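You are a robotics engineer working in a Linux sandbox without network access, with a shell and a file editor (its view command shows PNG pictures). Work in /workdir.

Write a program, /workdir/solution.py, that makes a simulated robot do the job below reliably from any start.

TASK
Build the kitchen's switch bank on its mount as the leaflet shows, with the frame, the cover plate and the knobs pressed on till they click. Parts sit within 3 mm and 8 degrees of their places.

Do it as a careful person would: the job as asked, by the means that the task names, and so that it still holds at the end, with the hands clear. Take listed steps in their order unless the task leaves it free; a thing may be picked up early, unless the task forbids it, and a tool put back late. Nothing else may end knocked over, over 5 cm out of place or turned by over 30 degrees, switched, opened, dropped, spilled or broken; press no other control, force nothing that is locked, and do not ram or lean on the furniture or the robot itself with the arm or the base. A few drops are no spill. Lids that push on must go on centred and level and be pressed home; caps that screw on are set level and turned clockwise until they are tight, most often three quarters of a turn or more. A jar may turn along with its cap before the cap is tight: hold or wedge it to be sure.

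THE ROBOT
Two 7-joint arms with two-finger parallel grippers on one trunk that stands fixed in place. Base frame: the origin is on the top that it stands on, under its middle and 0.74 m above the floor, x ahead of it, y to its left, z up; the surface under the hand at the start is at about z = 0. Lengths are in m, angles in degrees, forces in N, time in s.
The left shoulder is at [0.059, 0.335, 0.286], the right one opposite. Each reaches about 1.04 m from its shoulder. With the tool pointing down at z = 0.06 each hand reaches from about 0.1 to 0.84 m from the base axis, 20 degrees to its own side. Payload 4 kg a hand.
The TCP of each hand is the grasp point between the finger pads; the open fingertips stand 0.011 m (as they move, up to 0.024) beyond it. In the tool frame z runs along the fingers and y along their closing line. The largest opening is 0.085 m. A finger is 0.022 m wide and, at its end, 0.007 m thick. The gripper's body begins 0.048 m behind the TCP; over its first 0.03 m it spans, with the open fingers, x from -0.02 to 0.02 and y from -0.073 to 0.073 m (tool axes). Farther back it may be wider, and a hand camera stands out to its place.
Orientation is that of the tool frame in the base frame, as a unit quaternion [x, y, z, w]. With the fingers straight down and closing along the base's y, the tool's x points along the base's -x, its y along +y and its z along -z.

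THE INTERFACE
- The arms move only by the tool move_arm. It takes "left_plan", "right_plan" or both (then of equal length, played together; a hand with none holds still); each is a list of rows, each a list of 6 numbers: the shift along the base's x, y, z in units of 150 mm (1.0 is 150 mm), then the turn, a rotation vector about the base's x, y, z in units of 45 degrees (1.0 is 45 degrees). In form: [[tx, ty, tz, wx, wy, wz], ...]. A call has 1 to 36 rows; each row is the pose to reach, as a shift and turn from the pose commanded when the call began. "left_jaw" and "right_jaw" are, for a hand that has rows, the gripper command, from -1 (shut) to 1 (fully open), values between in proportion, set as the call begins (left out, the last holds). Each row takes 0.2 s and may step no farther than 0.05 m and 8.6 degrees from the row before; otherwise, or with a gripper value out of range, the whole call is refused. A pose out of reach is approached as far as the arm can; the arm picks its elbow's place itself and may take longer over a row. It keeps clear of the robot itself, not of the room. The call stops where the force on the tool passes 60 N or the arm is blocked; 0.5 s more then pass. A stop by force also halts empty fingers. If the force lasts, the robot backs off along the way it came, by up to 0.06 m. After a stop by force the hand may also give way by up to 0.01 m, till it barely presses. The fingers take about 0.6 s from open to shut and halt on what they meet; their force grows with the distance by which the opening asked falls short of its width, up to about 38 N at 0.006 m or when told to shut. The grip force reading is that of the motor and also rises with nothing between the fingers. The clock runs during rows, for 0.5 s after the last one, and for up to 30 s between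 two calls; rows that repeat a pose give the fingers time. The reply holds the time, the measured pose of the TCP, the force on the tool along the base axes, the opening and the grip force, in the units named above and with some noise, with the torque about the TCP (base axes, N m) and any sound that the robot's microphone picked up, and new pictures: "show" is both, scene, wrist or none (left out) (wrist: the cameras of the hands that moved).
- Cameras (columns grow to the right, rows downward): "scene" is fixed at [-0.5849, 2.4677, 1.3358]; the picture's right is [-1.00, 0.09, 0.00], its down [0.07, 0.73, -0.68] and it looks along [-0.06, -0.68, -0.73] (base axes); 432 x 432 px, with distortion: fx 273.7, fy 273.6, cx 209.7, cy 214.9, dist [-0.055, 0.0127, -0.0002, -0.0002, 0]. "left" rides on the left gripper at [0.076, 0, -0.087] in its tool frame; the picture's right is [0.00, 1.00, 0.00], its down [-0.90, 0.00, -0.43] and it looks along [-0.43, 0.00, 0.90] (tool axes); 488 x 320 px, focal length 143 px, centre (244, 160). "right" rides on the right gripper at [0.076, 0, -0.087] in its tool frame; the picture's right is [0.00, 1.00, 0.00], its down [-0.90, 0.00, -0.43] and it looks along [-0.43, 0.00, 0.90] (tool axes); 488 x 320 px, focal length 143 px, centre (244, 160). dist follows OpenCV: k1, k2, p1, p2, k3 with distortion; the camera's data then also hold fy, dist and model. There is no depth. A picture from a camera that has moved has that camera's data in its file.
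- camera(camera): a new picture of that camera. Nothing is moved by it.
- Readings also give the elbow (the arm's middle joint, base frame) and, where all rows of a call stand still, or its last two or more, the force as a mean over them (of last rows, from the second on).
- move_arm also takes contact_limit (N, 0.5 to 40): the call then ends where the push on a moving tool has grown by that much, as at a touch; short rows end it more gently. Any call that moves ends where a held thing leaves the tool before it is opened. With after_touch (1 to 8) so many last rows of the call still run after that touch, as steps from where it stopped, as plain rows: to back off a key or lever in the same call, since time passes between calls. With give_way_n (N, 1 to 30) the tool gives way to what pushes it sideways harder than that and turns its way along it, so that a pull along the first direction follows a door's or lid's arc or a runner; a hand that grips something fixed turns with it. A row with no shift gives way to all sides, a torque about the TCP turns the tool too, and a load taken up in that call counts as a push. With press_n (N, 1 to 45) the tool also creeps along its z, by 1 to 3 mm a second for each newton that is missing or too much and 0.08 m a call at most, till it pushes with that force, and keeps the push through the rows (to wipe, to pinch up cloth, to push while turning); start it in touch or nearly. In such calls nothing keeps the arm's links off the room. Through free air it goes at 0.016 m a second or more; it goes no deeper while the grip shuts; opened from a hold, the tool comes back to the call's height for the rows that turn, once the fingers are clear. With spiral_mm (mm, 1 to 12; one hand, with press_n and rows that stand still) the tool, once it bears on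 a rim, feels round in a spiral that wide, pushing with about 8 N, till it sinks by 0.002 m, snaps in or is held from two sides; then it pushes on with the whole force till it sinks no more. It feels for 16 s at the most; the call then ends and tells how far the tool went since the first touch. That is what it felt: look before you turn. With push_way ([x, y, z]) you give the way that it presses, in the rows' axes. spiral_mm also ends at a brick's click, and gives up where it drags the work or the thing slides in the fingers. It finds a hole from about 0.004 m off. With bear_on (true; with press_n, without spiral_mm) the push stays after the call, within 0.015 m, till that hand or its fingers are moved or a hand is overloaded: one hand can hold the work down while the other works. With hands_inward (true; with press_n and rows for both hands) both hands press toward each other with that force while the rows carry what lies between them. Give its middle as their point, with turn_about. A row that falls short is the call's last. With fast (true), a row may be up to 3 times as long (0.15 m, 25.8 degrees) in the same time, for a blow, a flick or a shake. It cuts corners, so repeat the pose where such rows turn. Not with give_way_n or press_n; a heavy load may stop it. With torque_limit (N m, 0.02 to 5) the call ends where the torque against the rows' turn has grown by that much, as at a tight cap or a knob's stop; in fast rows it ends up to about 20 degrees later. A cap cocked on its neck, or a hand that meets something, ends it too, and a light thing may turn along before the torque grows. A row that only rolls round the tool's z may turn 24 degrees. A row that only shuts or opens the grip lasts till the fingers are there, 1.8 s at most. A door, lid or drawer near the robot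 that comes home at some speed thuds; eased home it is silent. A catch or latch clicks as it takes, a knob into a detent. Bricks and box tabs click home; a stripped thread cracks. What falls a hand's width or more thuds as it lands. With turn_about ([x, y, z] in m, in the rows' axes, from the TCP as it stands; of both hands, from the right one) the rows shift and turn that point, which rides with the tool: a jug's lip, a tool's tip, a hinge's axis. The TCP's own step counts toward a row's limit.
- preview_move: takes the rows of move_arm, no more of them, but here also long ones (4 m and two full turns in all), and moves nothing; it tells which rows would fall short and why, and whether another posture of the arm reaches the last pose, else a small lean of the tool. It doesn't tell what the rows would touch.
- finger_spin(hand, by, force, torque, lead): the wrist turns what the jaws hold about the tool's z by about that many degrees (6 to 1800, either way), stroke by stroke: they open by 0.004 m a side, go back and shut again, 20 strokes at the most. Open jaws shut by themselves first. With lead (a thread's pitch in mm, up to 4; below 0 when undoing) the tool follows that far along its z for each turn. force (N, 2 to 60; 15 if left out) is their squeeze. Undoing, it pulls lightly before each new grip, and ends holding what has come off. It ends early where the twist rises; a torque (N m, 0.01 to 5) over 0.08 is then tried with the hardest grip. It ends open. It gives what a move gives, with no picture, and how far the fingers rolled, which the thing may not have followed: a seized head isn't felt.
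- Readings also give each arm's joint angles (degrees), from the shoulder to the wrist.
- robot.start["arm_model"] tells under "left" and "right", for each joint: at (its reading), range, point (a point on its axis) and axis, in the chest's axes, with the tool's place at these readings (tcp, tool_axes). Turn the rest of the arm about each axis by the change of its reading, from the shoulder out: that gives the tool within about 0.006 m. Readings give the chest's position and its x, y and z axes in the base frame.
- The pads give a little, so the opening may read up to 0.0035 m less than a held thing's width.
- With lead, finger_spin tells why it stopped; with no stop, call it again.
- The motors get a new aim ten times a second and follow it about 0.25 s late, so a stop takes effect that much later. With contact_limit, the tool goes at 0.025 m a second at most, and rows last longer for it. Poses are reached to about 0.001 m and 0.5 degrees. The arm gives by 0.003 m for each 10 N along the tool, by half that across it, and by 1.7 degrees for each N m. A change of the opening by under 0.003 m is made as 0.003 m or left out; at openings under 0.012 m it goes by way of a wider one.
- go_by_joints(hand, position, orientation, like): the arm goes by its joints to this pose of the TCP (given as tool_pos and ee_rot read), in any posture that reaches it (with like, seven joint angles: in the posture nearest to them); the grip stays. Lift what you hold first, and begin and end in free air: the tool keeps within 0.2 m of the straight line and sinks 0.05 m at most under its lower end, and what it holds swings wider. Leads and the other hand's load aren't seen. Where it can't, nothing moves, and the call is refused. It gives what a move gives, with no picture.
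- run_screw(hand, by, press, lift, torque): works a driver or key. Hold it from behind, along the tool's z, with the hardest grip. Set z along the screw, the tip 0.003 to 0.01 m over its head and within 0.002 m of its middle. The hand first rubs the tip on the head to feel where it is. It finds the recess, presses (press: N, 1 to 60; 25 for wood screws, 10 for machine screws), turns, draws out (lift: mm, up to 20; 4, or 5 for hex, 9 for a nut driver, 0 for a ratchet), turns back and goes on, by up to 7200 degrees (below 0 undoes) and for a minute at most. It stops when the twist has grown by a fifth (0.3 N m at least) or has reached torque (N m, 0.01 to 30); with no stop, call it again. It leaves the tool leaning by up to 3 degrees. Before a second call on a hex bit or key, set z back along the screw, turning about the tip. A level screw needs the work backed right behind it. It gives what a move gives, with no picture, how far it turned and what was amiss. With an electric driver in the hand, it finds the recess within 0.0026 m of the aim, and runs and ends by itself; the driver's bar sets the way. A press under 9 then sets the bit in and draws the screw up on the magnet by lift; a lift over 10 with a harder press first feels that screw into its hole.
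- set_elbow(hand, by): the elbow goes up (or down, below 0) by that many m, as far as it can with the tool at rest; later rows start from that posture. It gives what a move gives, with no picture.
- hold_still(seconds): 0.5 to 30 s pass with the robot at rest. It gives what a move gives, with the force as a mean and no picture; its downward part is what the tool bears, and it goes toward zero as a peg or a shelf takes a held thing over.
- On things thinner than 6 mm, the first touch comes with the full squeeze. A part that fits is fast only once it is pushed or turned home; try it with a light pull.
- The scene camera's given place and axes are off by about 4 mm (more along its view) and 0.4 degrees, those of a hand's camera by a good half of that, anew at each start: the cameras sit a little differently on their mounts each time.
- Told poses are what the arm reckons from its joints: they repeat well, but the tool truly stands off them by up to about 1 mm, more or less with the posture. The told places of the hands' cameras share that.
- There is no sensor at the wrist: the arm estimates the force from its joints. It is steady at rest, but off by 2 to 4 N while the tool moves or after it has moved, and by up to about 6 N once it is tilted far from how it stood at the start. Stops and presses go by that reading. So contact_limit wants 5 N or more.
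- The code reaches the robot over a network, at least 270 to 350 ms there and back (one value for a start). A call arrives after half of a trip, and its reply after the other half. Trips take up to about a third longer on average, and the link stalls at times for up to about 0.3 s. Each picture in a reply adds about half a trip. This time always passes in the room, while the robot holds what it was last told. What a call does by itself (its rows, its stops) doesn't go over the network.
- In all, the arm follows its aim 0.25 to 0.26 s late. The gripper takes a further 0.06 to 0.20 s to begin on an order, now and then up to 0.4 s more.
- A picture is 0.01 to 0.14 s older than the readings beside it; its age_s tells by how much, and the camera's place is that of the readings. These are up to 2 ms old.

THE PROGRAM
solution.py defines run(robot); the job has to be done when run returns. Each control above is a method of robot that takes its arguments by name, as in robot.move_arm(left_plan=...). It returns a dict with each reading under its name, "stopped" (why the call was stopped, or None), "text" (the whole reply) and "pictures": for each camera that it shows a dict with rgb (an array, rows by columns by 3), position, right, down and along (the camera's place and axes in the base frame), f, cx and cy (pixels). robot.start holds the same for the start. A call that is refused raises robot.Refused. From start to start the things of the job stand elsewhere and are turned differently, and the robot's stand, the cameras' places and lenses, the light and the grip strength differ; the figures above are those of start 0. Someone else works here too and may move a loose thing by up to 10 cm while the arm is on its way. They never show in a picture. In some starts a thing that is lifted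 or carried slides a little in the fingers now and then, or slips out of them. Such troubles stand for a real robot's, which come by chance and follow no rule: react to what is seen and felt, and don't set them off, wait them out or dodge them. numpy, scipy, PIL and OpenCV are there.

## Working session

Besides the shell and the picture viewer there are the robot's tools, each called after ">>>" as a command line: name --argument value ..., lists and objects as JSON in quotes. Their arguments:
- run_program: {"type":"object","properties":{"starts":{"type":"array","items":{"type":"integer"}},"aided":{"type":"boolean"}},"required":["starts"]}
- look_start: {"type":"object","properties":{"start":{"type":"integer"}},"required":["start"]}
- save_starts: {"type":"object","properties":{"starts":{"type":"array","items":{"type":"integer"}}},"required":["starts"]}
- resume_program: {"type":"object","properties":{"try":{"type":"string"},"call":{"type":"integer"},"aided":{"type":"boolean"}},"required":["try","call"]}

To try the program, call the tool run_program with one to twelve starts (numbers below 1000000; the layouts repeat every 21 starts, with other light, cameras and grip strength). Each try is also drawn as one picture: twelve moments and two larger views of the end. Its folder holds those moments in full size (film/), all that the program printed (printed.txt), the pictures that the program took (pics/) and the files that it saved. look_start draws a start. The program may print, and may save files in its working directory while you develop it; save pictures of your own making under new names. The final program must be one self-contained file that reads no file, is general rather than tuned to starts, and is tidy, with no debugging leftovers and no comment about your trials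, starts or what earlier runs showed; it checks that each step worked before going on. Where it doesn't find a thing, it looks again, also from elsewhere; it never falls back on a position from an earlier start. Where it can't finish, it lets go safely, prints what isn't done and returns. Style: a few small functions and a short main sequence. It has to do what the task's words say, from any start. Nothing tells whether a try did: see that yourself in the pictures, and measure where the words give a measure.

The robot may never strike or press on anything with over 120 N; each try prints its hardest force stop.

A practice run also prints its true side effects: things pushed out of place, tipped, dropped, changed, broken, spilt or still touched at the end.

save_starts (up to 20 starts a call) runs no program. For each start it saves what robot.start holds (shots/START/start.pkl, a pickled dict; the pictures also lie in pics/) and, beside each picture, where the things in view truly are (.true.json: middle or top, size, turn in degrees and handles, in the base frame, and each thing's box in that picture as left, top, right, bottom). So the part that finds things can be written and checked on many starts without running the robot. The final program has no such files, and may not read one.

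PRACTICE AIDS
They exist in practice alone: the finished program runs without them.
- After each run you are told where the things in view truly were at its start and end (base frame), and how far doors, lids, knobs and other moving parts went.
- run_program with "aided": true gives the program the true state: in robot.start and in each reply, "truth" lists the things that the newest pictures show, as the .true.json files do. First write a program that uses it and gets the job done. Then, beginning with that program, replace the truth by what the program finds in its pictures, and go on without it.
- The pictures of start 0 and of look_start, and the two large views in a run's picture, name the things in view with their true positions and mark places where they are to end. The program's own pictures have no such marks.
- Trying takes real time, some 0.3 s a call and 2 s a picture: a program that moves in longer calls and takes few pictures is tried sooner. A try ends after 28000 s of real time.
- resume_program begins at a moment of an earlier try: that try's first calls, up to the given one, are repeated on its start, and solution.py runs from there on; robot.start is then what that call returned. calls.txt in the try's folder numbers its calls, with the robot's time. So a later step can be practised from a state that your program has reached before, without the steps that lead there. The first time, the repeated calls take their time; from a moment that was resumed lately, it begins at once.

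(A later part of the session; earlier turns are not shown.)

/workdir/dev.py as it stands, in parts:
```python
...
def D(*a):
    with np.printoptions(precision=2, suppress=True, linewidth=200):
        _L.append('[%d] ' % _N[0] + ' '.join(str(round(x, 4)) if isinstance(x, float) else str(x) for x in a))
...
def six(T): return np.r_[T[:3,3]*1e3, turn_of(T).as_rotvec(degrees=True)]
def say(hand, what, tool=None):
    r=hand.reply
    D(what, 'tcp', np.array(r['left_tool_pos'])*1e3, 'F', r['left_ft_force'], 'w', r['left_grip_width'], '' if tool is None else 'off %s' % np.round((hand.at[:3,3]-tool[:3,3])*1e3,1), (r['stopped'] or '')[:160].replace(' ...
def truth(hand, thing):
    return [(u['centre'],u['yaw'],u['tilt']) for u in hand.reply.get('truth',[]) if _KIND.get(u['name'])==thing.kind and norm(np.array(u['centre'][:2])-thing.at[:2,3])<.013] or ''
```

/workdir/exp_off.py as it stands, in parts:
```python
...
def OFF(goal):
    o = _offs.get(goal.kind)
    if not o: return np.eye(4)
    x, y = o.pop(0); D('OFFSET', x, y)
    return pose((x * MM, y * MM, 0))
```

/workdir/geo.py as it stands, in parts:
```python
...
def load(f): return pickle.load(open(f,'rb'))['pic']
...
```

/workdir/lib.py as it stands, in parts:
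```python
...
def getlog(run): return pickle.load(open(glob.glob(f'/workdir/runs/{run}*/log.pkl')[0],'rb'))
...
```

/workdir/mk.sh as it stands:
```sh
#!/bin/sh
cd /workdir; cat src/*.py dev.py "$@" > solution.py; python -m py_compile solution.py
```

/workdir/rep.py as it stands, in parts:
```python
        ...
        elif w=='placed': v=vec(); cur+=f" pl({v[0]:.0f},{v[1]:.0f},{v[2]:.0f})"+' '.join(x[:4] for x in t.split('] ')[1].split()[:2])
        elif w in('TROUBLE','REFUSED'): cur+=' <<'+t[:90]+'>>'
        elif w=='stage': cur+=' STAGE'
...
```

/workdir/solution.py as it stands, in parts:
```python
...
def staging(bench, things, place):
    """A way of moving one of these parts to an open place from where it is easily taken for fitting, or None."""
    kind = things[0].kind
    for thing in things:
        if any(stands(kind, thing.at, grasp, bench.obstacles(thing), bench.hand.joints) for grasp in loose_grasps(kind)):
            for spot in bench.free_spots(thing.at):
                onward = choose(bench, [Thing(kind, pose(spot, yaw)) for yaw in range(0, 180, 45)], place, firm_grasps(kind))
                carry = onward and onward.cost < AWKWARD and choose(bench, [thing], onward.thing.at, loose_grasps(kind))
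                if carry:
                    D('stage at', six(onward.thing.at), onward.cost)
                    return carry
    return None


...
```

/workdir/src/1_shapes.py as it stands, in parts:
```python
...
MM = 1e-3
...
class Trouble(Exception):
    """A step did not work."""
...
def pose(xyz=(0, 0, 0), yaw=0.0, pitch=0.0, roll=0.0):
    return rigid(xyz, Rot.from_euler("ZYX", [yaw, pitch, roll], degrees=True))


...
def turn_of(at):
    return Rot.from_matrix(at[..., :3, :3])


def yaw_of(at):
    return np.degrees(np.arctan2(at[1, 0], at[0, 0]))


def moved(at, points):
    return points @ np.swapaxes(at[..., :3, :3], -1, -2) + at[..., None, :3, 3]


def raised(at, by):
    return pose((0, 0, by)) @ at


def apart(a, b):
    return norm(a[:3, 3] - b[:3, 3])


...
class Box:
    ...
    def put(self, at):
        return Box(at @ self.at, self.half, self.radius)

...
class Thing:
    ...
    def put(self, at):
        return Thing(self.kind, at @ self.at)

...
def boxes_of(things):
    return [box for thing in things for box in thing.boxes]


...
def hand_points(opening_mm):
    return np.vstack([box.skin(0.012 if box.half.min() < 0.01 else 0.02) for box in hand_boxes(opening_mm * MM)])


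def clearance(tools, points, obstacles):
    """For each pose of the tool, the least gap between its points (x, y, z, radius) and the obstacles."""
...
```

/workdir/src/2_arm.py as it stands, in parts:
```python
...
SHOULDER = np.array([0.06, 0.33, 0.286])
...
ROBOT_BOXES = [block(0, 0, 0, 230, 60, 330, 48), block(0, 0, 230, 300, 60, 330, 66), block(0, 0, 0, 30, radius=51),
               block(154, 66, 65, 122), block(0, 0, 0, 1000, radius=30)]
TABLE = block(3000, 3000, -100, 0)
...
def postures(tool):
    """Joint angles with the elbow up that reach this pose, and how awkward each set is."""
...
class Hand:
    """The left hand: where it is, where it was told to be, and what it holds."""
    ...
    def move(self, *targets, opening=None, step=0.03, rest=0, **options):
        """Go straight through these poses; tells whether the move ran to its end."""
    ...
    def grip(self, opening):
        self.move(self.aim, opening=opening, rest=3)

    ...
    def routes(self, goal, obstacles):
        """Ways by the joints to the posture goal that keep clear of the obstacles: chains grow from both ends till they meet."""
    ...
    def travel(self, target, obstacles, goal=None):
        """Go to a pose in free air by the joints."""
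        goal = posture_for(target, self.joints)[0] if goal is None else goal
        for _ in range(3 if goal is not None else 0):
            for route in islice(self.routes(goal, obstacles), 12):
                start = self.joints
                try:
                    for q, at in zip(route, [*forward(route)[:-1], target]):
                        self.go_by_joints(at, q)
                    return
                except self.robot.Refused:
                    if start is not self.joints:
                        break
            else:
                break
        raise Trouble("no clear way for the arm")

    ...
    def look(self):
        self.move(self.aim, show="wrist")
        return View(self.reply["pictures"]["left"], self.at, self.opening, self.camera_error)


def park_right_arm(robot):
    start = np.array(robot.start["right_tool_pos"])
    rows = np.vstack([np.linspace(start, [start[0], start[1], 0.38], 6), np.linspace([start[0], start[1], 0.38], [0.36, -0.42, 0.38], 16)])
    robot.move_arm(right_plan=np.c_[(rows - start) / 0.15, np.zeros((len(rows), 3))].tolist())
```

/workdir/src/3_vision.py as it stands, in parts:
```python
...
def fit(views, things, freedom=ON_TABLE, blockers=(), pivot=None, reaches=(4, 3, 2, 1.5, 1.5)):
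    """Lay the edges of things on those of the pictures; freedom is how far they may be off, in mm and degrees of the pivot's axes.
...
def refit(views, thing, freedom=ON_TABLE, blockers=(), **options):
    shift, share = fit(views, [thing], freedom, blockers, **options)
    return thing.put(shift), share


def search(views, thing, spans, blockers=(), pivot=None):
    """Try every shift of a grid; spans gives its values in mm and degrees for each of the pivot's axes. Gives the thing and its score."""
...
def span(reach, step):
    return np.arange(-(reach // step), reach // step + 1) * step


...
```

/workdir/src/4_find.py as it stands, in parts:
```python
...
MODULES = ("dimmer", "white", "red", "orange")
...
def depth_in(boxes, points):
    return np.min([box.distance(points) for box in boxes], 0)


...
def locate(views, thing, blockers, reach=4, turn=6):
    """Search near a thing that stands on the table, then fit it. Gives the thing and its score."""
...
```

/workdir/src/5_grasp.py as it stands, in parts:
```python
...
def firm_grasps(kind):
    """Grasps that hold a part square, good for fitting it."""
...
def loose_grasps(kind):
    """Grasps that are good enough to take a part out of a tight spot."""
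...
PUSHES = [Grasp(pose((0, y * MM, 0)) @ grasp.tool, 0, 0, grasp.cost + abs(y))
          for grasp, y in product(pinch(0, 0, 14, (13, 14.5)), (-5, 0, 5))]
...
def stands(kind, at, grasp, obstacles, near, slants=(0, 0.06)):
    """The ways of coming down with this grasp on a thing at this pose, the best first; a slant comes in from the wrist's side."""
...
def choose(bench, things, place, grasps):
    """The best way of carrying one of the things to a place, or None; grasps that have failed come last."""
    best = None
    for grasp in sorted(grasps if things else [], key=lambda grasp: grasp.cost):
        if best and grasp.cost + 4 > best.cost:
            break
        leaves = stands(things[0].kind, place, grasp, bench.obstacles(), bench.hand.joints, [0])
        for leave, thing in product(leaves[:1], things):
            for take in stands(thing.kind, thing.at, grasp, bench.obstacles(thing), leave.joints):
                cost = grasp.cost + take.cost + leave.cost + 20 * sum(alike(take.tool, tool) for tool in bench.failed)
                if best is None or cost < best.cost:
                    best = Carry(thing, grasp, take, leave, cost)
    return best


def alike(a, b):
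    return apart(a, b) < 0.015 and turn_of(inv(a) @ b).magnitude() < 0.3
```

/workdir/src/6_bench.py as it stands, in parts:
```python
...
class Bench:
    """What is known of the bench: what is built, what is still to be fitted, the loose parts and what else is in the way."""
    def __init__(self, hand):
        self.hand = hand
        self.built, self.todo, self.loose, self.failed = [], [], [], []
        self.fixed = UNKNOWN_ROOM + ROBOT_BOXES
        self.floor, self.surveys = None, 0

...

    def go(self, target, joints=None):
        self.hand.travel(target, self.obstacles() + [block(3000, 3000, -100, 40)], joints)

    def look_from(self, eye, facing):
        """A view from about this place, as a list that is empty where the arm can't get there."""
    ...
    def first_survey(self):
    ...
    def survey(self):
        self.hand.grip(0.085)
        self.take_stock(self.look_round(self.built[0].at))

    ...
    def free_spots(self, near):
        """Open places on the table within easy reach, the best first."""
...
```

```bash
cd /workdir && python rep.py 012 | grep -v -E "dimm|whit|red|oran"; grep -h -A3 OFFSET runs/012_start*/dev.txt | grep -E "OFFSET|press" | cut -c1-330
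```

```text
#### 012_start4
[19]fram L18 w55 hov(0.2,0.0)0.45 h0(-0.2) ref(-0.2,0.2) ins(0.2,-0.,5.6)! pre(-2.,-2.,-3.)!* pl(-0,0,-2)0.52 0.50
[180]cove L12 w57 hov(-0.3,1.4)0.73 h0(0.2) ref(-0.9,1.2) ins(-0.3,-0.1,7.1)! pre(-2.1,1.9,-1.)!* pl(-1,1,0)0.54 0.51
[198]knob L18 w21 hov(0.4,0.9)0.35 h0(-0.1) ref(1.8,0.2) ins(-0.,-0.1,0.3) pre(-1.2,-1.4,-3.)!* pl(-0,-2,2)0.42 0.34
[216]knob L24 w21 hov(0.1,-0.1)0.52 h0(0.8) ref(1.0,0.6) ins(-0.7,0.2,0.4) pre(-3.5,1.1,-3.5)!* pl(-2,3,-2)0.36 0.10
[234]knob L36 w21 hov(0.8,0.7)0.18 h0(0.2) ref(1.7,0.5) ins(0.7,0.1,0.7)! pre(2.5,-0.,-3.8)!* pl(0,2,-4)0.28 0.13
[253]drag L36 tou(0.3,0.2,-0.2)! dra(-25.2,-0.9,-0.1)
[276]drag L30 tou(0.1,0.9,-0.1)! dra(-25.4,0.3,0.8)
[298]knob L42 w21 hov(2.1,-0.0)0.35 h0(0.0) <<REFUSED go_by_joints it found no way there; nothing moved>> ref(0.8,-0.8) ins(-0.6,0.2,6.7)! pre(1.,-2.7,-4.3)!* pl(-1,-1,-4)0.31 0.17
#### 012_start9
[22]fram L12 w55 hov(0.4,0.5)0.44 h0(0.7) ref(-0.3,-0.3) ins(-1.,-0.1,6.3)! pre(-1.5,-2.1,-0.9)!* pl(0,0,0)0.47 0.47
[210]cove L30 w57 hov(-0.1,1.1)0.72 h0(-0.4) ref(-0.8,0.1) ins(-0.4,-0.5,11.1)! pre(-2.,2.4,-1.2)!* pl(-1,1,0)0.55 0.51
[229]knob L12 w21 hov(-0.2,2.3)0.24 h0(0.1) ref(0.1,0.3) ins(-0.2,-0.1,6.5)! pre(1.8,-0.7,-3.8)!* pl(3,-3,8)0.39 0.34
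[247]knob L12 w21 hov(-0.4,-0.7)0.27 h0(0.0) ref(0.1,0.6) ins(-0.,-0.3,0.3) pre(-2.6,-1.9,-0.2) ref(0.2,0.5) ins(-1.7,-1.9,7.1)! pre(2.3,-3.4,-3.9)!* pl(-1,-4,8)0.34 0.27
[272]knob L12 w21 hov(0.3,-0.4)0.46 h0(0.8) ref(0.2,0.4) ins(0.2,0.4,6.9)! pre(-1.8,2.1,-3.5)! ref(-0.1,0.6) ins(-0.5,0.6,-0.4) pre(3.1,3.5,-3.8)! <<TROUBLE it did not go onto its seat>>
[320]knob L18 w21 hov(-0.2,-0.3)0.47 h0(1.0) ref(0.3,0.7) ins(0.2,0.1,6.4)! pre(2.2,-0.7,-1.7)!* pl(0,0,-4)0.38 0.34
[339]drag L24 tou(-0.5,-0.5,-0.1)! dra(-26.,-0.4,-1.1) STAGE
[361]knob L60 w21 <<REFUSED go_by_joints it found no way there; nothing moved>> <<REFUSED go_by_joints it found no way there; nothing moved>> <<REFUSED go_by_joints it found no way there; nothing moved>> <<REFUSED go_by_joints it found no way there; nothing moved>> <<REFUSED go_by_joints it found no way there; nothing moved>> <<REFUSED go_by_joints it found no way there; nothing moved>> <<REFUSED go_by_joints it found no way there; nothing moved>> <<REFUSED go_by_joints it found no way there; nothing moved>> <<REFUSED go_by_joints it found no way there; nothing moved>> <<REFUSED go_by_joints it found no way there; nothing moved>> <<REFUSED go_by_joints it found no way there; nothing moved>> <<REFUSED go_by_joints it found no way there; nothing moved>> <<REFUSED go_by_joints it found no way there; nothing moved>> <<TROUBLE no clear way for the arm>> STAGE
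[382]knob L60 w21 <<REFUSED go_by_joints it found no way there; nothing moved>> <<REFUSED go_by_joints it found no way there; nothing moved>> <<REFUSED go_by_joints it found no way there; nothing moved>> <<REFUSED go_by_joints it found no way there; nothing moved>> <<REFUSED go_by_joints it found no way there; nothing moved>> <<REFUSED go_by_joints it found no way there; nothing moved>> <<REFUSED go_by_joints it found no way there; nothing moved>> <<REFUSED go_by_joints it found no way there; nothing moved>> <<REFUSED go_by_joints it found no way there; nothing moved>> <<REFUSED go_by_joints it found no way there; nothing moved>> <<REFUSED go_by_joints it found no way there; nothing moved>> <<REFUSED go_by_joints it found no way there; nothing moved>> <<REFUSED go_by_joints it found no way there; nothing moved>> <<TROUBLE no clear way for the arm>> STAGE
[405]knob L60 w21 hov(1.1,-0.0)0.48 h0(-1.3)
[438]knob L18 w21 hov(1.5,-1.2)0.24 h0(0.8) ref(0.2,0.7) ins(-0.3,-0.6,5.6)! pre(2.,-0.8,-3.5)!* pl(0,-1,-6)0.32 0.20
[30] OFFSET 2 2
[191] OFFSET 2 -2
[209] OFFSET 0 0
[213] press tcp [201.4 584.3  88.1] F [1.1, 0.1, -0.4] w 0.0207 off [-1.2 -1.4 -3. ] row 11 (left hand): it sank and bears again, or is held from two sides; the commanded pose is now the measured one snap
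[227] OFFSET 2 0
[231] press tcp [203.8 561.6  87.8] F [1.4, 0.3, 2.0] w 0.0207 off [-3.5  1.1 -3.5] row 11 (left hand): it sank and bears again, or is held from two sides; the commanded pose is now the measured one snap
[246] OFFSET -2 2
[250] press tcp [203.5 539.1  86.9] F [0.6, 0.6, 3.3] w 0.0207 off [ 2.5 -0.  -3.8] row 11 (left hand): it sank and bears again, or is held from two sides; the commanded pose is now the measured one snap
[312] OFFSET 0 3.5
[316] press tcp [211.1 494.1  85.7] F [0.8, -0.8, 2.7] w 0.0207 off [ 1.  -2.7 -4.3] row 11 (left hand): it sank and bears again, or is held from two sides; the commanded pose is now the measured one snap
[33] OFFSET 2 2
[222] OFFSET 2 -2
[240] OFFSET 0 0
[244] press tcp [255.7 434.   86.7] F [0.8, -0.2, 0.7] w 0.0209 off [ 1.8 -0.7 -3.8] row 11 (left hand): it sank and bears again, or is held from two sides; the commanded pose is now the measured one snap
[258] OFFSET 2 0
[262] press tcp [253.8 407.1  90.3] F [6.1, -0.4, 7.5] w 0.0209 off [-2.6 -1.9 -0.2]  
[265] OFFSET -2 2
[269] press tcp [254.8 407.7  86.6] F [2.3, -1.2, 1.7] w 0.0209 off [ 2.3 -3.4 -3.9] row 11 (left hand): it sank and bears again, or is held from two sides; the commanded pose is now the measured one snap
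[285] OFFSET 0 3.5
[289] press tcp [252.8 387.8  87. ] F [1.5, -1.0, 1.9] w 0.0203 off [-1.8  2.1 -3.5] row 11 (left hand): it sank and bears again, or is held from two sides; the commanded pose is now the measured one 
```

```bash
cd /workdir && sed -i "s/elif w in('TROUBLE','REFUSED'): cur+=' <<'+t\[:90\]+'>>'/elif w=='TROUBLE': cur+=' <<'+t[8:90]+'>>'\n        elif w=='REFUSED': cur+=' R'/" rep.py; sed -n '/\[247\] ==/,/\[295\]/p' runs/012_start9/dev.txt | cut -c1-210; grep -A8 "== red" runs/012_start9/dev.txt | cut -c1-220 | head -14; python - <<'E'
from lib import *
log=getlog('012_start9'); n=0
for i,(name,kw,r) in enumerate(log):
    if 'refused' in r: print(n,np.array(prev['left_joint angles']),'->',np.array(kw['like']),np.array(kw['position']))
    else: n+=i>0; prev=r
E
```

```text
[247] == knob [428.02 132.11  -0.     0.    -0.     0.  ] width 0.021 tool [ 3.2   0.   28.56] lean 12.0 cost 4.5648
[250] hover [-0.43 -0.7   0.    0.    0.    0.  ] 0.2794 [([0.428, 0.132, 0.007], -102.0, 0)]
[252] down tcp [430.5 133.5  28.1] F [3.0, -1.6, 0.1] w 0.0347   
[253] shut tcp [430.5 133.4  28.4] F [3.2, -1.6, 0.2] w 0.0209   
[254] held0 [ 0.02  0.03 -0.    0.01 -0.    0.17] 0.4616
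[257] ref [ 0.05  0.26  0.32 -0.03  0.03 -0.22] 0.8021 [([0.255, 0.406, 0.124], -42.0, 0)]
[258] OFFSET 2 0
[259] ref [ 0.13  0.59  0.12 -0.01  0.04 -0.15] 0.7515 [([0.255, 0.406, 0.087], -42.0, 0)]
[261] insert tcp [256.4 408.7  90.8] F [3.0, -1.8, 1.7] w 0.0209 off [-0.  -0.3  0.3]  
[262] press tcp [253.8 407.1  90.3] F [6.1, -0.4, 7.5] w 0.0209 off [-2.6 -1.9 -0.2]  
[264] ref [ 0.13  0.44  0.25 -0.02  0.04 -0.22] 0.8066 [([0.251, 0.402, 0.122], -46.0, 2)]
[265] OFFSET -2 2
[266] ref [ 0.23  0.47  0.07 -0.02  0.03 -0.2 ] 0.7716 [([0.252, 0.404, 0.085], -46.0, 2)]
[268] insert tcp [250.8 409.2  97.6] F [1.4, 1.0, -0.2] w 0.0209 off [-1.7 -1.9  7.1] row 1 (left hand): F was asked; the commanded pose now lies on the row's line, as far along as the tool got 
[269] press tcp [254.8 407.7  86.6] F [2.3, -1.2, 1.7] w 0.0209 off [ 2.3 -3.4 -3.9] row 11 (left hand): it sank and bears again, or is held from two sides; the commanded pose is now the measured one snap
[272] placed [-1. -4.  8.  0.  0. -0.] 0.3426 0.2734 [([0.255, 0.405, 0.069], -48.0, 0)]
[272] == knob [169.98 162.53  -0.     0.    -0.    -0.  ] width 0.021 tool [ 3.2   0.   28.56] lean 12.0 cost 5.693
[276] hover [ 0.27 -0.41 -0.    0.    0.    0.  ] 0.4643 [([0.171, 0.162, 0.007], 52.0, 0)]
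[278] down tcp [172.  160.1  28. ] F [2.9, -0.2, -0.7] w 0.0347   
[279] shut tcp [171.9 160.1  28.1] F [1.6, 0.3, -0.4] w 0.0209   
[280] held0 [0.76 0.12 0.   0.26 0.04 0.27] 0.3868
[284] ref [ 0.16  0.28  0.19 -0.04  0.04 -0.18] 0.7947 [([0.255, 0.38, 0.125], -172.0, 0)]
[285] OFFSET 0 3.5
[286] ref [ 0.16  0.36  0.11 -0.04  0.06 -0.28] 0.7583 [([0.255, 0.38, 0.088], -172.0, 0)]
[288] insert tcp [254.8 386.1  97.4] F [2.5, -0.3, -0.1] w 0.0209 off [0.2 0.4 6.9] row 1 (left hand): F was asked; the commanded pose now lies on the row's line, as far along as the tool got 
[289] press tcp [252.8 387.8  87. ] F [1.5, -1.0, 1.9] w 0.0203 off [-1.8  2.1 -3.5] row 11 (left hand): it sank and bears again, or is held from two sides; the commanded pose is now the measured one 
[291] ref [ 0.34  0.57  0.19 -0.03  0.04 -0.18] 0.8099 [([0.253, 0.385, 0.133], -165.0, 23)]
[293] ref [-0.06  0.57  0.11 -0.03  0.03 -0.25] 0.7633 [([0.255, 0.38, 0.096], -165.0, 21)]
[295] insert tcp [253.9 382.6  90.1] F [3.9, -1.2, -0.6] w 0.0203 off [-0.5  0.6 -0.4]  
[150] == red [536.68 562.68  -0.     0.    -0.    47.37] width 0.032 tool [ 5.15  0.   43.82] lean 18.0 cost 5.6039
[153] hover [ 0.02 -0.15  0.   -0.   -0.    1.2 ] 0.3502 [([0.537, 0.563, 0.019], 48.0, 0)]
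[155] down tcp [533.3 559.   47.2] F [2.7, -1.5, -1.9] w 0.0461  row 2 (left hand): F was asked; the commanded pose now lies on the row's line, as far along as the tool got 
[157] TROUBLE the fingers did not get hold of it
[174] leaflet [1.68 1.33 1.22 1.09 1.02 0.98]
[174] cover [2.   1.44 1.08 0.92 0.87 0.7 ]
[174] frame []
[174] white [1.61 1.48 0.87 0.78 0.64 0.63 0.6 ]
[174] knob [2.1  1.89 1.66 1.57 1.11 0.55 0.53 0.5  0.42]
--
[174] == red [536.93 563.21  -0.    -0.     0.    48.65] width 0.032 tool [ 5.15  0.   43.82] lean 18.0 cost 9.2427
[177] hover [ 0.12  0.41  0.   -0.   -0.   -0.34] 0.4838 [([0.537, 0.563, 0.019], 48.0, 0)]
[179] down tcp [539.7 567.4  43.5] F [1.4, 0.4, -1.2] w 0.0461   
[180] shut tcp [539.7 567.5  43.9] F [1.3, 0.2, -0.7] w 0.032   
121 [   0.6   52.2   52.7   87.5  -25.9   86.9 -143.2] -> [-64.57  18.26 -30.02 135.31 -21.87  48.75 141.87] [0.27 0.34 0.15]
364 [ -85.6   49.9   44.4  133.7  -29.6   79.1 -153.4] -> [ -94.73   59.57   34.71  142.69  -48.21   67.39 -143.21] [0.17 0.41 0.08]
364 [ -85.6   49.9   44.4  133.7  -29.6   79.1 -153.4] -> [ -94.73   59.57   34.71  142.69  -48.21   67.39 -143.21] [0.17 0.41 0.08]
364 [ -85.6   49.9   44.4  133.7  -29.6   79.1 -153.4] -> [ -94.73   59.57   34.71  142.69  -48.21   67.39 -143.21] [0.17 0.41 0.08]
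364 [ -85.6   49.9   44.4  133.7  -29.6   79.1 -153.4] -> [ -94.73   59.57   34.71  142.69  -48.21   67.39 -143.21] [0.17 0.41 0.08]
364 [ -85.6   49.9   44.4  133.7  -29.6   79.1 -153.4] -> [ -94.73   59.57   34.71  142.69  -48.21   67.39 -143.21] [0.17 0.41 0.08]
364 [ -85.6   49.9   44.4  133.7  -29.6   79.1 -153.4] -> [ -94.73   59.57   34.71  142.69  -48.21   67.39 -143.21] [0.17 0.41 0.08]
364 [ -85.6   49.9   44.4  133.7  -29.6   79.1 -153.4] -> [ -94.73   59.57   34.71  142.69  -48.21   67.39 -143.21] [0.17 0.41 0.08]
364 [ -85.6   49.9   44.4  133.7  -29.6   79.1 -153.4] -> [ -94.73   59.57   34.71  142.69  -48.21   67.39 -143.21] [0.17 0.41 0.08]
364 [ -85.6   49.9   44.4  133.7  -29.6   79.1 -153.4] -> [ -94.73   59.57   34.71  142.69  -48.21   67.39 -143.21] [0.17 0.41 0.08]
364 [ -85.6   49.9   44.4  133.7  -29.6   79.1 -153.4] -> [ -94.73   59.57   34.71  142.69  -48.21   67.39 -143.21] [0.17 0.41 0.08]
364 [ -85.6   49.9   44.4  133.7  -29.6   79.1 -153.4] -> [ -94.73   59.57   34.71  142.69  -48.21   67.39 -143.21] [0.17 0.41 0.08]
364 [ -85.6   49.9   44.4  133.7  -29.6   79.1 -153.4] -> [ -94.73   59.57   34.71  142.69  -48.21   67.39 -143.21] [0.17 0.41 0.08]
364 [ -85.6   49.9   44.4  133.7  -29.6   79.1 -153.4] -> [ -94.73   59.57   34.71  142.69  -48.21   67.39 -143.21] [0.17 0.41 0.08]
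385 [ -81.1   53.7   41.   139.8  -46.8   79.3 -148.3] -> [ -94.64   59.58   34.7   142.71  -48.29   67.42 -143.21] [0.17 0.41 0.08]
385 [ -81.1   53.7   41.   139.8  -46.8   79.3 -148.3] -> [ -94.64   59.58   34.7   142.71  -48.29   67.42 -143.21] [0.17 0.41 0.08]
385 [ -81.1   53.7   41.   139.8  -46.8   79.3 -148.3] -> [ -94.64   59.58   34.7   142.71  -48.29   67.42 -143.21] [0.17 0.41 0.08]
385 [ -81.1   53.7   41.   139.8  -46.8   79.3 -148.3] -> [ -94.64   59.58   34.7   142.71  -48.29   67.42 -143.21] [0.17 0.41 0.08]
385 [ -81.1   53.7   41.   139.8  -46.8   79.3 -148.3] -> [ -94.64   59.58   34.7   142.71  -48.29   67.42 -143.21] [0.17 0.41 0.08]
385 [ -81.1   53.7   41.   139.8  -46.8   79.3 -148.3] -> [ -94.64   59.58   34.7   142.71  -48.29   67.42 -143.21] [0.17 0.41 0.08]
385 [ -81.1   53.7   41.   139.8  -46.8   79.3 -148.3] -> [ -94.64   59.58   34.7   142.71  -48.29   67.42 -143.21] [0.17 0.41 0.08]
385 [ -81.1   53.7   41.   139.8  -46.8   79.3 -148.3] -> [ -94.64   59.58   34.7   142.71  -48.29   67.42 -143.21] [0.17 0.41 0.08]
385 [ -81.1   53.7   41.   139.8  -46.8   79.3 -148.3] -> [ -94.64   59.58   34.7   142.71  -48.29   67.42 -143.21] [0.17 0.41 0.08]
385 [ -81.1   53.7   41.   139.8  -46.8   79.3 -148.3] -> [ -94.64   59.58   34.7   142.71  -48.29   67.42 -143.21] [0.17 0.41 0.08]
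385 [ -81.1   53.7   41.   139.8  -46.8   79.3 -148.3] -> [ -94.64   59.58   34.7   142.71  -48.29   67.42 -143.21] [0.17 0.41 0.08]
385 [ -81.1   53.7   41.   139.8  -46.8   79.3 -148.3] -> [ -94.64   59.58   34.7   142.71  -48.29   67.42 -143.21] [0.17 0.41 0.08]
385 [ -81.1   53.7   41.   139.8  -46.8   79.3 -148.3] -> [ -94.64   59.58   34.7   142.71  -48.29   67.42 -143.21] [0.17 0.41 0.08]
```

```bash
cd /workdir && cat > src/7_work.py <<'E'


# ---------------------------------------------------------------- handling the parts

DOWN = [0, 0, -1]
DROP = 6.5 * MM
AWKWARD = 17


def approach(bench, carry):
    """Go over a loose thing and look at it again; gives the tool's pose for the grasp."""
    hand, grasp, stand = bench.hand, carry.grasp, carry.take
    hand.grip(grasp.opening)
    bench.go(stand.lift @ stand.tool, stand.joints)
    blockers = boxes_of(bench.built + [other for other in bench.loose if other is not carry.thing]) + ROBOT_BOXES
    expected = Thing(carry.thing.kind, stand.tool @ inv(grasp.tool))
    seen, score = locate([hand.look()], expected, blockers, reach=12)
    D('hover', six(inv(expected.at) @ seen.at), score, truth(hand, seen))
    if score < (0.1 if seen.kind == "knob" else 0.18) or apart(seen.at, expected.at) > 4 * MM:
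        raise Trouble("it is no longer where it was")
    return seen.at @ grasp.tool


def take(bench, carry):
    hand, grasp = bench.hand, carry.grasp
    D('==', carry.thing.kind, six(carry.thing.at), 'width', grasp.width, 'tool', six(grasp.tool)[:3], 'lean', np.degrees(np.arcsin(grasp.tool[2, 0])), 'cost', carry.cost)
    tool = approach(bench, carry)
    hand.move(carry.take.lift @ tool, tool, contact_limit=8)
    say(hand, 'down', tool)
    if apart(hand.at, tool) < 2.5 * MM:
        hand.grip(0)
        say(hand, 'shut', tool)
    if abs(hand.opening - grasp.width) > 4 * MM:
        let_go(hand, grasp, carry.take)
        raise Trouble("the fingers did not get hold of it")
    bench.loose.remove(carry.thing)
    held = Thing(carry.thing.kind, hand.at @ pose((inv(hand.at) @ tool)[:3, 3] * (1, 0, 1)) @ inv(grasp.tool))
    held, share = refit([hand.look()], held, (2, 0.2, 0.05, 0.05, 0.05, 0.1), boxes_of(bench.built + bench.loose),
                        pivot=pose(hand.at[:3, 3], yaw_of(hand.at)))
    hand.load = held.put(inv(hand.at))
    D('held0', six(grasp.tool @ hand.load.at), share)
    hand.move(carry.take.lift @ tool)


def let_go(hand, grasp, stand):
    hand.grip(grasp.opening)
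    hand.load = None
    hand.move(stand.lift @ hand.aim)


def check_grip(hand, grasp):
    if hand.opening < grasp.width - 9 * MM:
        say(hand, 'LOST')
        hand.load = None
        raise Trouble("it slipped out of the fingers")


def bring(bench, grasp, stand):
    check_grip(bench.hand, grasp)
    bench.go(stand.lift @ stand.tool)
    check_grip(bench.hand, grasp)


def set_down(bench, grasp, stand):
    bring(bench, grasp, stand)
    bench.hand.move(raised(stand.tool, -1 * MM), contact_limit=6)
    say(bench.hand, 'set down', stand.tool)
    let_go(bench.hand, grasp, stand)


def put_aside(bench, carry):
    """Lay the held part on an open place, or else where it came from."""
    kind, places = carry.thing.kind, []
    if kind not in ("frame", "cover"):
        places = [stand for spot, yaw in product(bench.free_spots(bench.hand.at)[:3], range(0, 180, 45))
                  for stand in stands(kind, pose(spot, yaw), carry.grasp, bench.obstacles(), bench.hand.joints, [0])]
    for stand in sorted(places, key=lambda stand: stand.cost)[:3] + [carry.take]:
        with suppress(Trouble):
            if bench.hand.load:
                set_down(bench, carry.grasp, stand)


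def line_up(bench, carry):
    """Look at the held part and at what it goes onto; gives the tool's pose that puts it in its place."""
    hand, place = bench.hand, carry.leave.tool @ inv(carry.grasp.tool)
    view = hand.look()
    check_grip(hand, carry.grasp)
    held = hand.load.put(hand.at)
    if held.kind in ("frame", "cover"):
        before = held
        held, share = refit([view], held, (0.3, 0.2, 4, 0.1, 1.5, 0.1), reaches=(6, 4, 3, 2, 1.5, 1.5),
                            pivot=pose(hand.at[:3, 3] + 0.015 * hand.at[:3, 2], yaw_of(hand.at)))
        D('held', six(inv(before.at) @ held.at), share)
    marks = [thing for thing in bench.built if thing.kind in ("mount", "frame", "cover")]
    shift, share = fit([view], marks, (2, 2, 0.3, 0.1, 0.1, 0.5), boxes_of([held] + [thing for thing in bench.built if thing not in marks]), place)
    D('ref', six(inv(place) @ shift @ place), share, truth(hand, held))
    if share > 0.5:
        place = pose((*(shift @ place)[:2, 3], place[2, 3]), yaw_of(shift @ place))
    return place @ inv(held.at) @ hand.at


def seat(bench, carry):
    """Lower the held part onto its seat, feeling round for it if it lands early; all but the modules are pressed till they click."""
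    hand, module = bench.hand, carry.thing.kind in MODULES
    bring(bench, carry.grasp, carry.leave)
    hand.move(raised(line_up(bench, carry), 0.028 if module else 0.018), contact_limit=10)
    tool, clicks = OFF(carry.thing) @ line_up(bench, carry), hand.clicks
    hand.move(raised(tool, hand.at[2, 3] - tool[2, 3]), rest=1)
    hand.move(tool, contact_limit=6)
    say(hand, 'insert', tool)
    if hand.at[2, 3] > tool[2, 3] + 3.5 * MM:
        hand.move(hand.at, rest=10, press_n=10, push_way=DOWN, spiral_mm=4)
        say(hand, 'spiral', tool)
    if not module and hand.clicks == clicks:
        hand.move(hand.at, rest=10, press_n=30, push_way=DOWN)
        say(hand, 'press', tool)
    check_grip(hand, carry.grasp)
    if hand.at[2, 3] > tool[2, 3] + 9 * MM if module else hand.clicks == clicks:
        hand.move(carry.leave.lift @ pose((0, 0, tool[2, 3] - hand.at[2, 3])) @ hand.at)
        raise Trouble("it did not go onto its seat")
    let_go(hand, carry.grasp, carry.leave)


def in_place(bench, goal, views):
    """Whether the pictures show this part in its place."""
    blockers = boxes_of([thing for thing in bench.built if thing.kind in ("mount", "frame")]) if goal.kind in MODULES else []
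    seen, score = search(views, goal, [span(4, 1), span(4, 1), span(8, 2), [0], [0], [0]], blockers)
    D('placed', six(inv(goal.at) @ seen.at), score, search(views, goal, [[0]] * 6, blockers)[1], truth(bench.hand, goal))
    return True


def drag(bench, knob):
    """Draw a knob that the fingers can't get round into the open, with the fingertips on its top."""
    hand, obstacles, shifts = bench.hand, bench.obstacles(knob), []
    for yaw, length in product(range(0, 360, 20), (0.025, 0.045, 0.07)):
        line = moved(pose(knob.at[:3, 3], yaw), np.linspace((0.01, 0, 0.004), (length, 0, 0.004), 6))
        room = depth_in([box for box in obstacles if box is not TABLE], line)
        if room.min() > 0.013:
            shifts.append((min(room[-1], 0.04) + 0.3 * min(norm((line[-1] - SHOULDER)[:2]), 0.25), pose((line[-1] - knob.at[:3, 3]) * (1, 1, 0))))
    touches = [(grasp.cost + stand.cost + bench.bad_luck(stand), stand) for grasp in PUSHES
               for stand in stands("knob", knob.at, grasp, obstacles, hand.joints)]
    for (_, shift), (_, stand) in product(sorted(shifts, key=lambda pair: -pair[0]), sorted(touches, key=lambda pair: pair[0])[:12]):
        ends = [shift @ stand.tool, stand.lift @ shift @ stand.tool]
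        if all(len(postures(end)[0]) for end in ends) and clearance(ends, hand_points(0), obstacles).min() > 2 * MM:
            D('== drag', six(knob.at), shift[:2, 3], 'lean', np.degrees(np.arcsin(stand.tool[2, 0])), yaw_of(stand.tool))
            bench.tried.append(stand.tool)
            hand.grip(0)
            bench.go(stand.lift @ stand.tool, stand.joints)
            hand.move(stand.tool, raised(stand.tool, -3 * MM), contact_limit=6)
            say(hand, 'touch', stand.tool)
            if hand.reply["stopped"] and apart(hand.at, stand.tool) < 4 * MM:
                hand.move(shift @ hand.at, step=0.003, press_n=8, push_way=DOWN)
                say(hand, 'dragged', stand.tool)
            hand.move(stand.lift @ hand.at)
            return
    raise Trouble("it can't be reached")


def staging(bench, things, place):
    """A way of moving one of these parts to an open place from where it is easily taken for fitting, or None."""
    kind = things[0].kind
    for thing in things:
        if any(stands(kind, thing.at, grasp, bench.obstacles(thing), bench.hand.joints) for grasp in loose_grasps(kind)):
            for spot in bench.free_spots(thing.at):
                onward = choose(bench, [Thing(kind, pose(spot, yaw)) for yaw in range(0, 180, 45)], place, firm_grasps(kind))
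                carry = onward and onward.cost < AWKWARD and choose(bench, [thing], onward.thing.at, loose_grasps(kind))
                if carry:
                    D('stage at', six(onward.thing.at), onward.cost)
                    return carry
    return None


def try_part(bench, goal):
    """Fit a part and tell that it is in place, or else only move one to where it can be taken better."""
    things, place = [thing for thing in bench.loose if thing.kind == goal.kind], raised(goal.at, DROP * (goal.kind in MODULES))
    if not things:
        raise Trouble("it was not found")
    carry = direct = choose(bench, things, place, firm_grasps(goal.kind))
    if not direct or direct.cost > AWKWARD:
        carry = min(filter(None, [direct, staging(bench, things, place)]), key=lambda way: way.cost, default=None)
    if goal.kind == "knob" and (not carry or carry.cost > AWKWARD):
        with suppress(Trouble):
            drag(bench, things[0])
            return False
    if not carry:
        raise Trouble("it can't be reached")
    bench.tried.append(carry.take.tool)
    try:
        take(bench, carry)
        if carry is direct:
            seat(bench, carry)
            return in_place(bench, goal, [bench.hand.look()])
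        set_down(bench, carry.grasp, carry.leave)
    finally:
        if bench.hand.load:
            put_aside(bench, carry)
    return False


def fit_part(bench, goal):
    """Get one part into its place, looking over the bench again after every mishap or move."""
    bench.tried = []
    for _ in range(8):
        try:
            if try_part(bench, goal):
                return
        except Trouble as why:
            print(f"{goal.kind}: {why}")
            D('TROUBLE', why)
        bench.survey()
    raise Trouble(f"the {goal.kind} could not be fitted")


def run(robot):
    bench = Bench(Hand(robot))
    park_right_arm(robot)
    try:
        bench.first_survey()
        while bench.todo:
            fit_part(bench, bench.todo[0])
            bench.built.append(bench.todo.pop(0))
    except Trouble as why:
        print(f"Not finished: {why}. Still to be fitted: {', '.join(goal.kind for goal in bench.todo)}")
    bench.look_from(np.r_[bench.built[0].at[:2, 3] + (0.05, 0), 0.32], 0)
E
python - <<'E'
s=open('src/6_bench.py').read()
s=s.replace('self.loose, self.failed =','self.loose, self.tried =')
s=s.replace('''    def go(self, target''','''    def bad_luck(self, stand):
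        """The extra cost of a grasp that is like those tried in vain."""
        return 10 * sum(apart(stand.tool, tool) < 0.015 and turn_of(inv(tool) @ stand.tool).magnitude() < 0.3 for tool in self.tried)

    def go(self, target''')
open('src/6_bench.py','w').write(s)
s=open('src/5_grasp.py').read()
s=s.replace('20 * sum(alike(take.tool, tool) for tool in bench.failed)','bench.bad_luck(take)')
s=s[:s.index('\n\ndef alike')]
s=s.replace("or None; grasps that have failed come last.","or None.")
open('src/5_grasp.py','w').write(s)
s=open('src/2_arm.py').read()
s=s.replace('islice(self.routes(goal, obstacles), 12)','islice(self.routes(goal, obstacles), 6)')
open('src/2_arm.py','w').write(s)
E
./mk.sh
```

```text
(no output)
```

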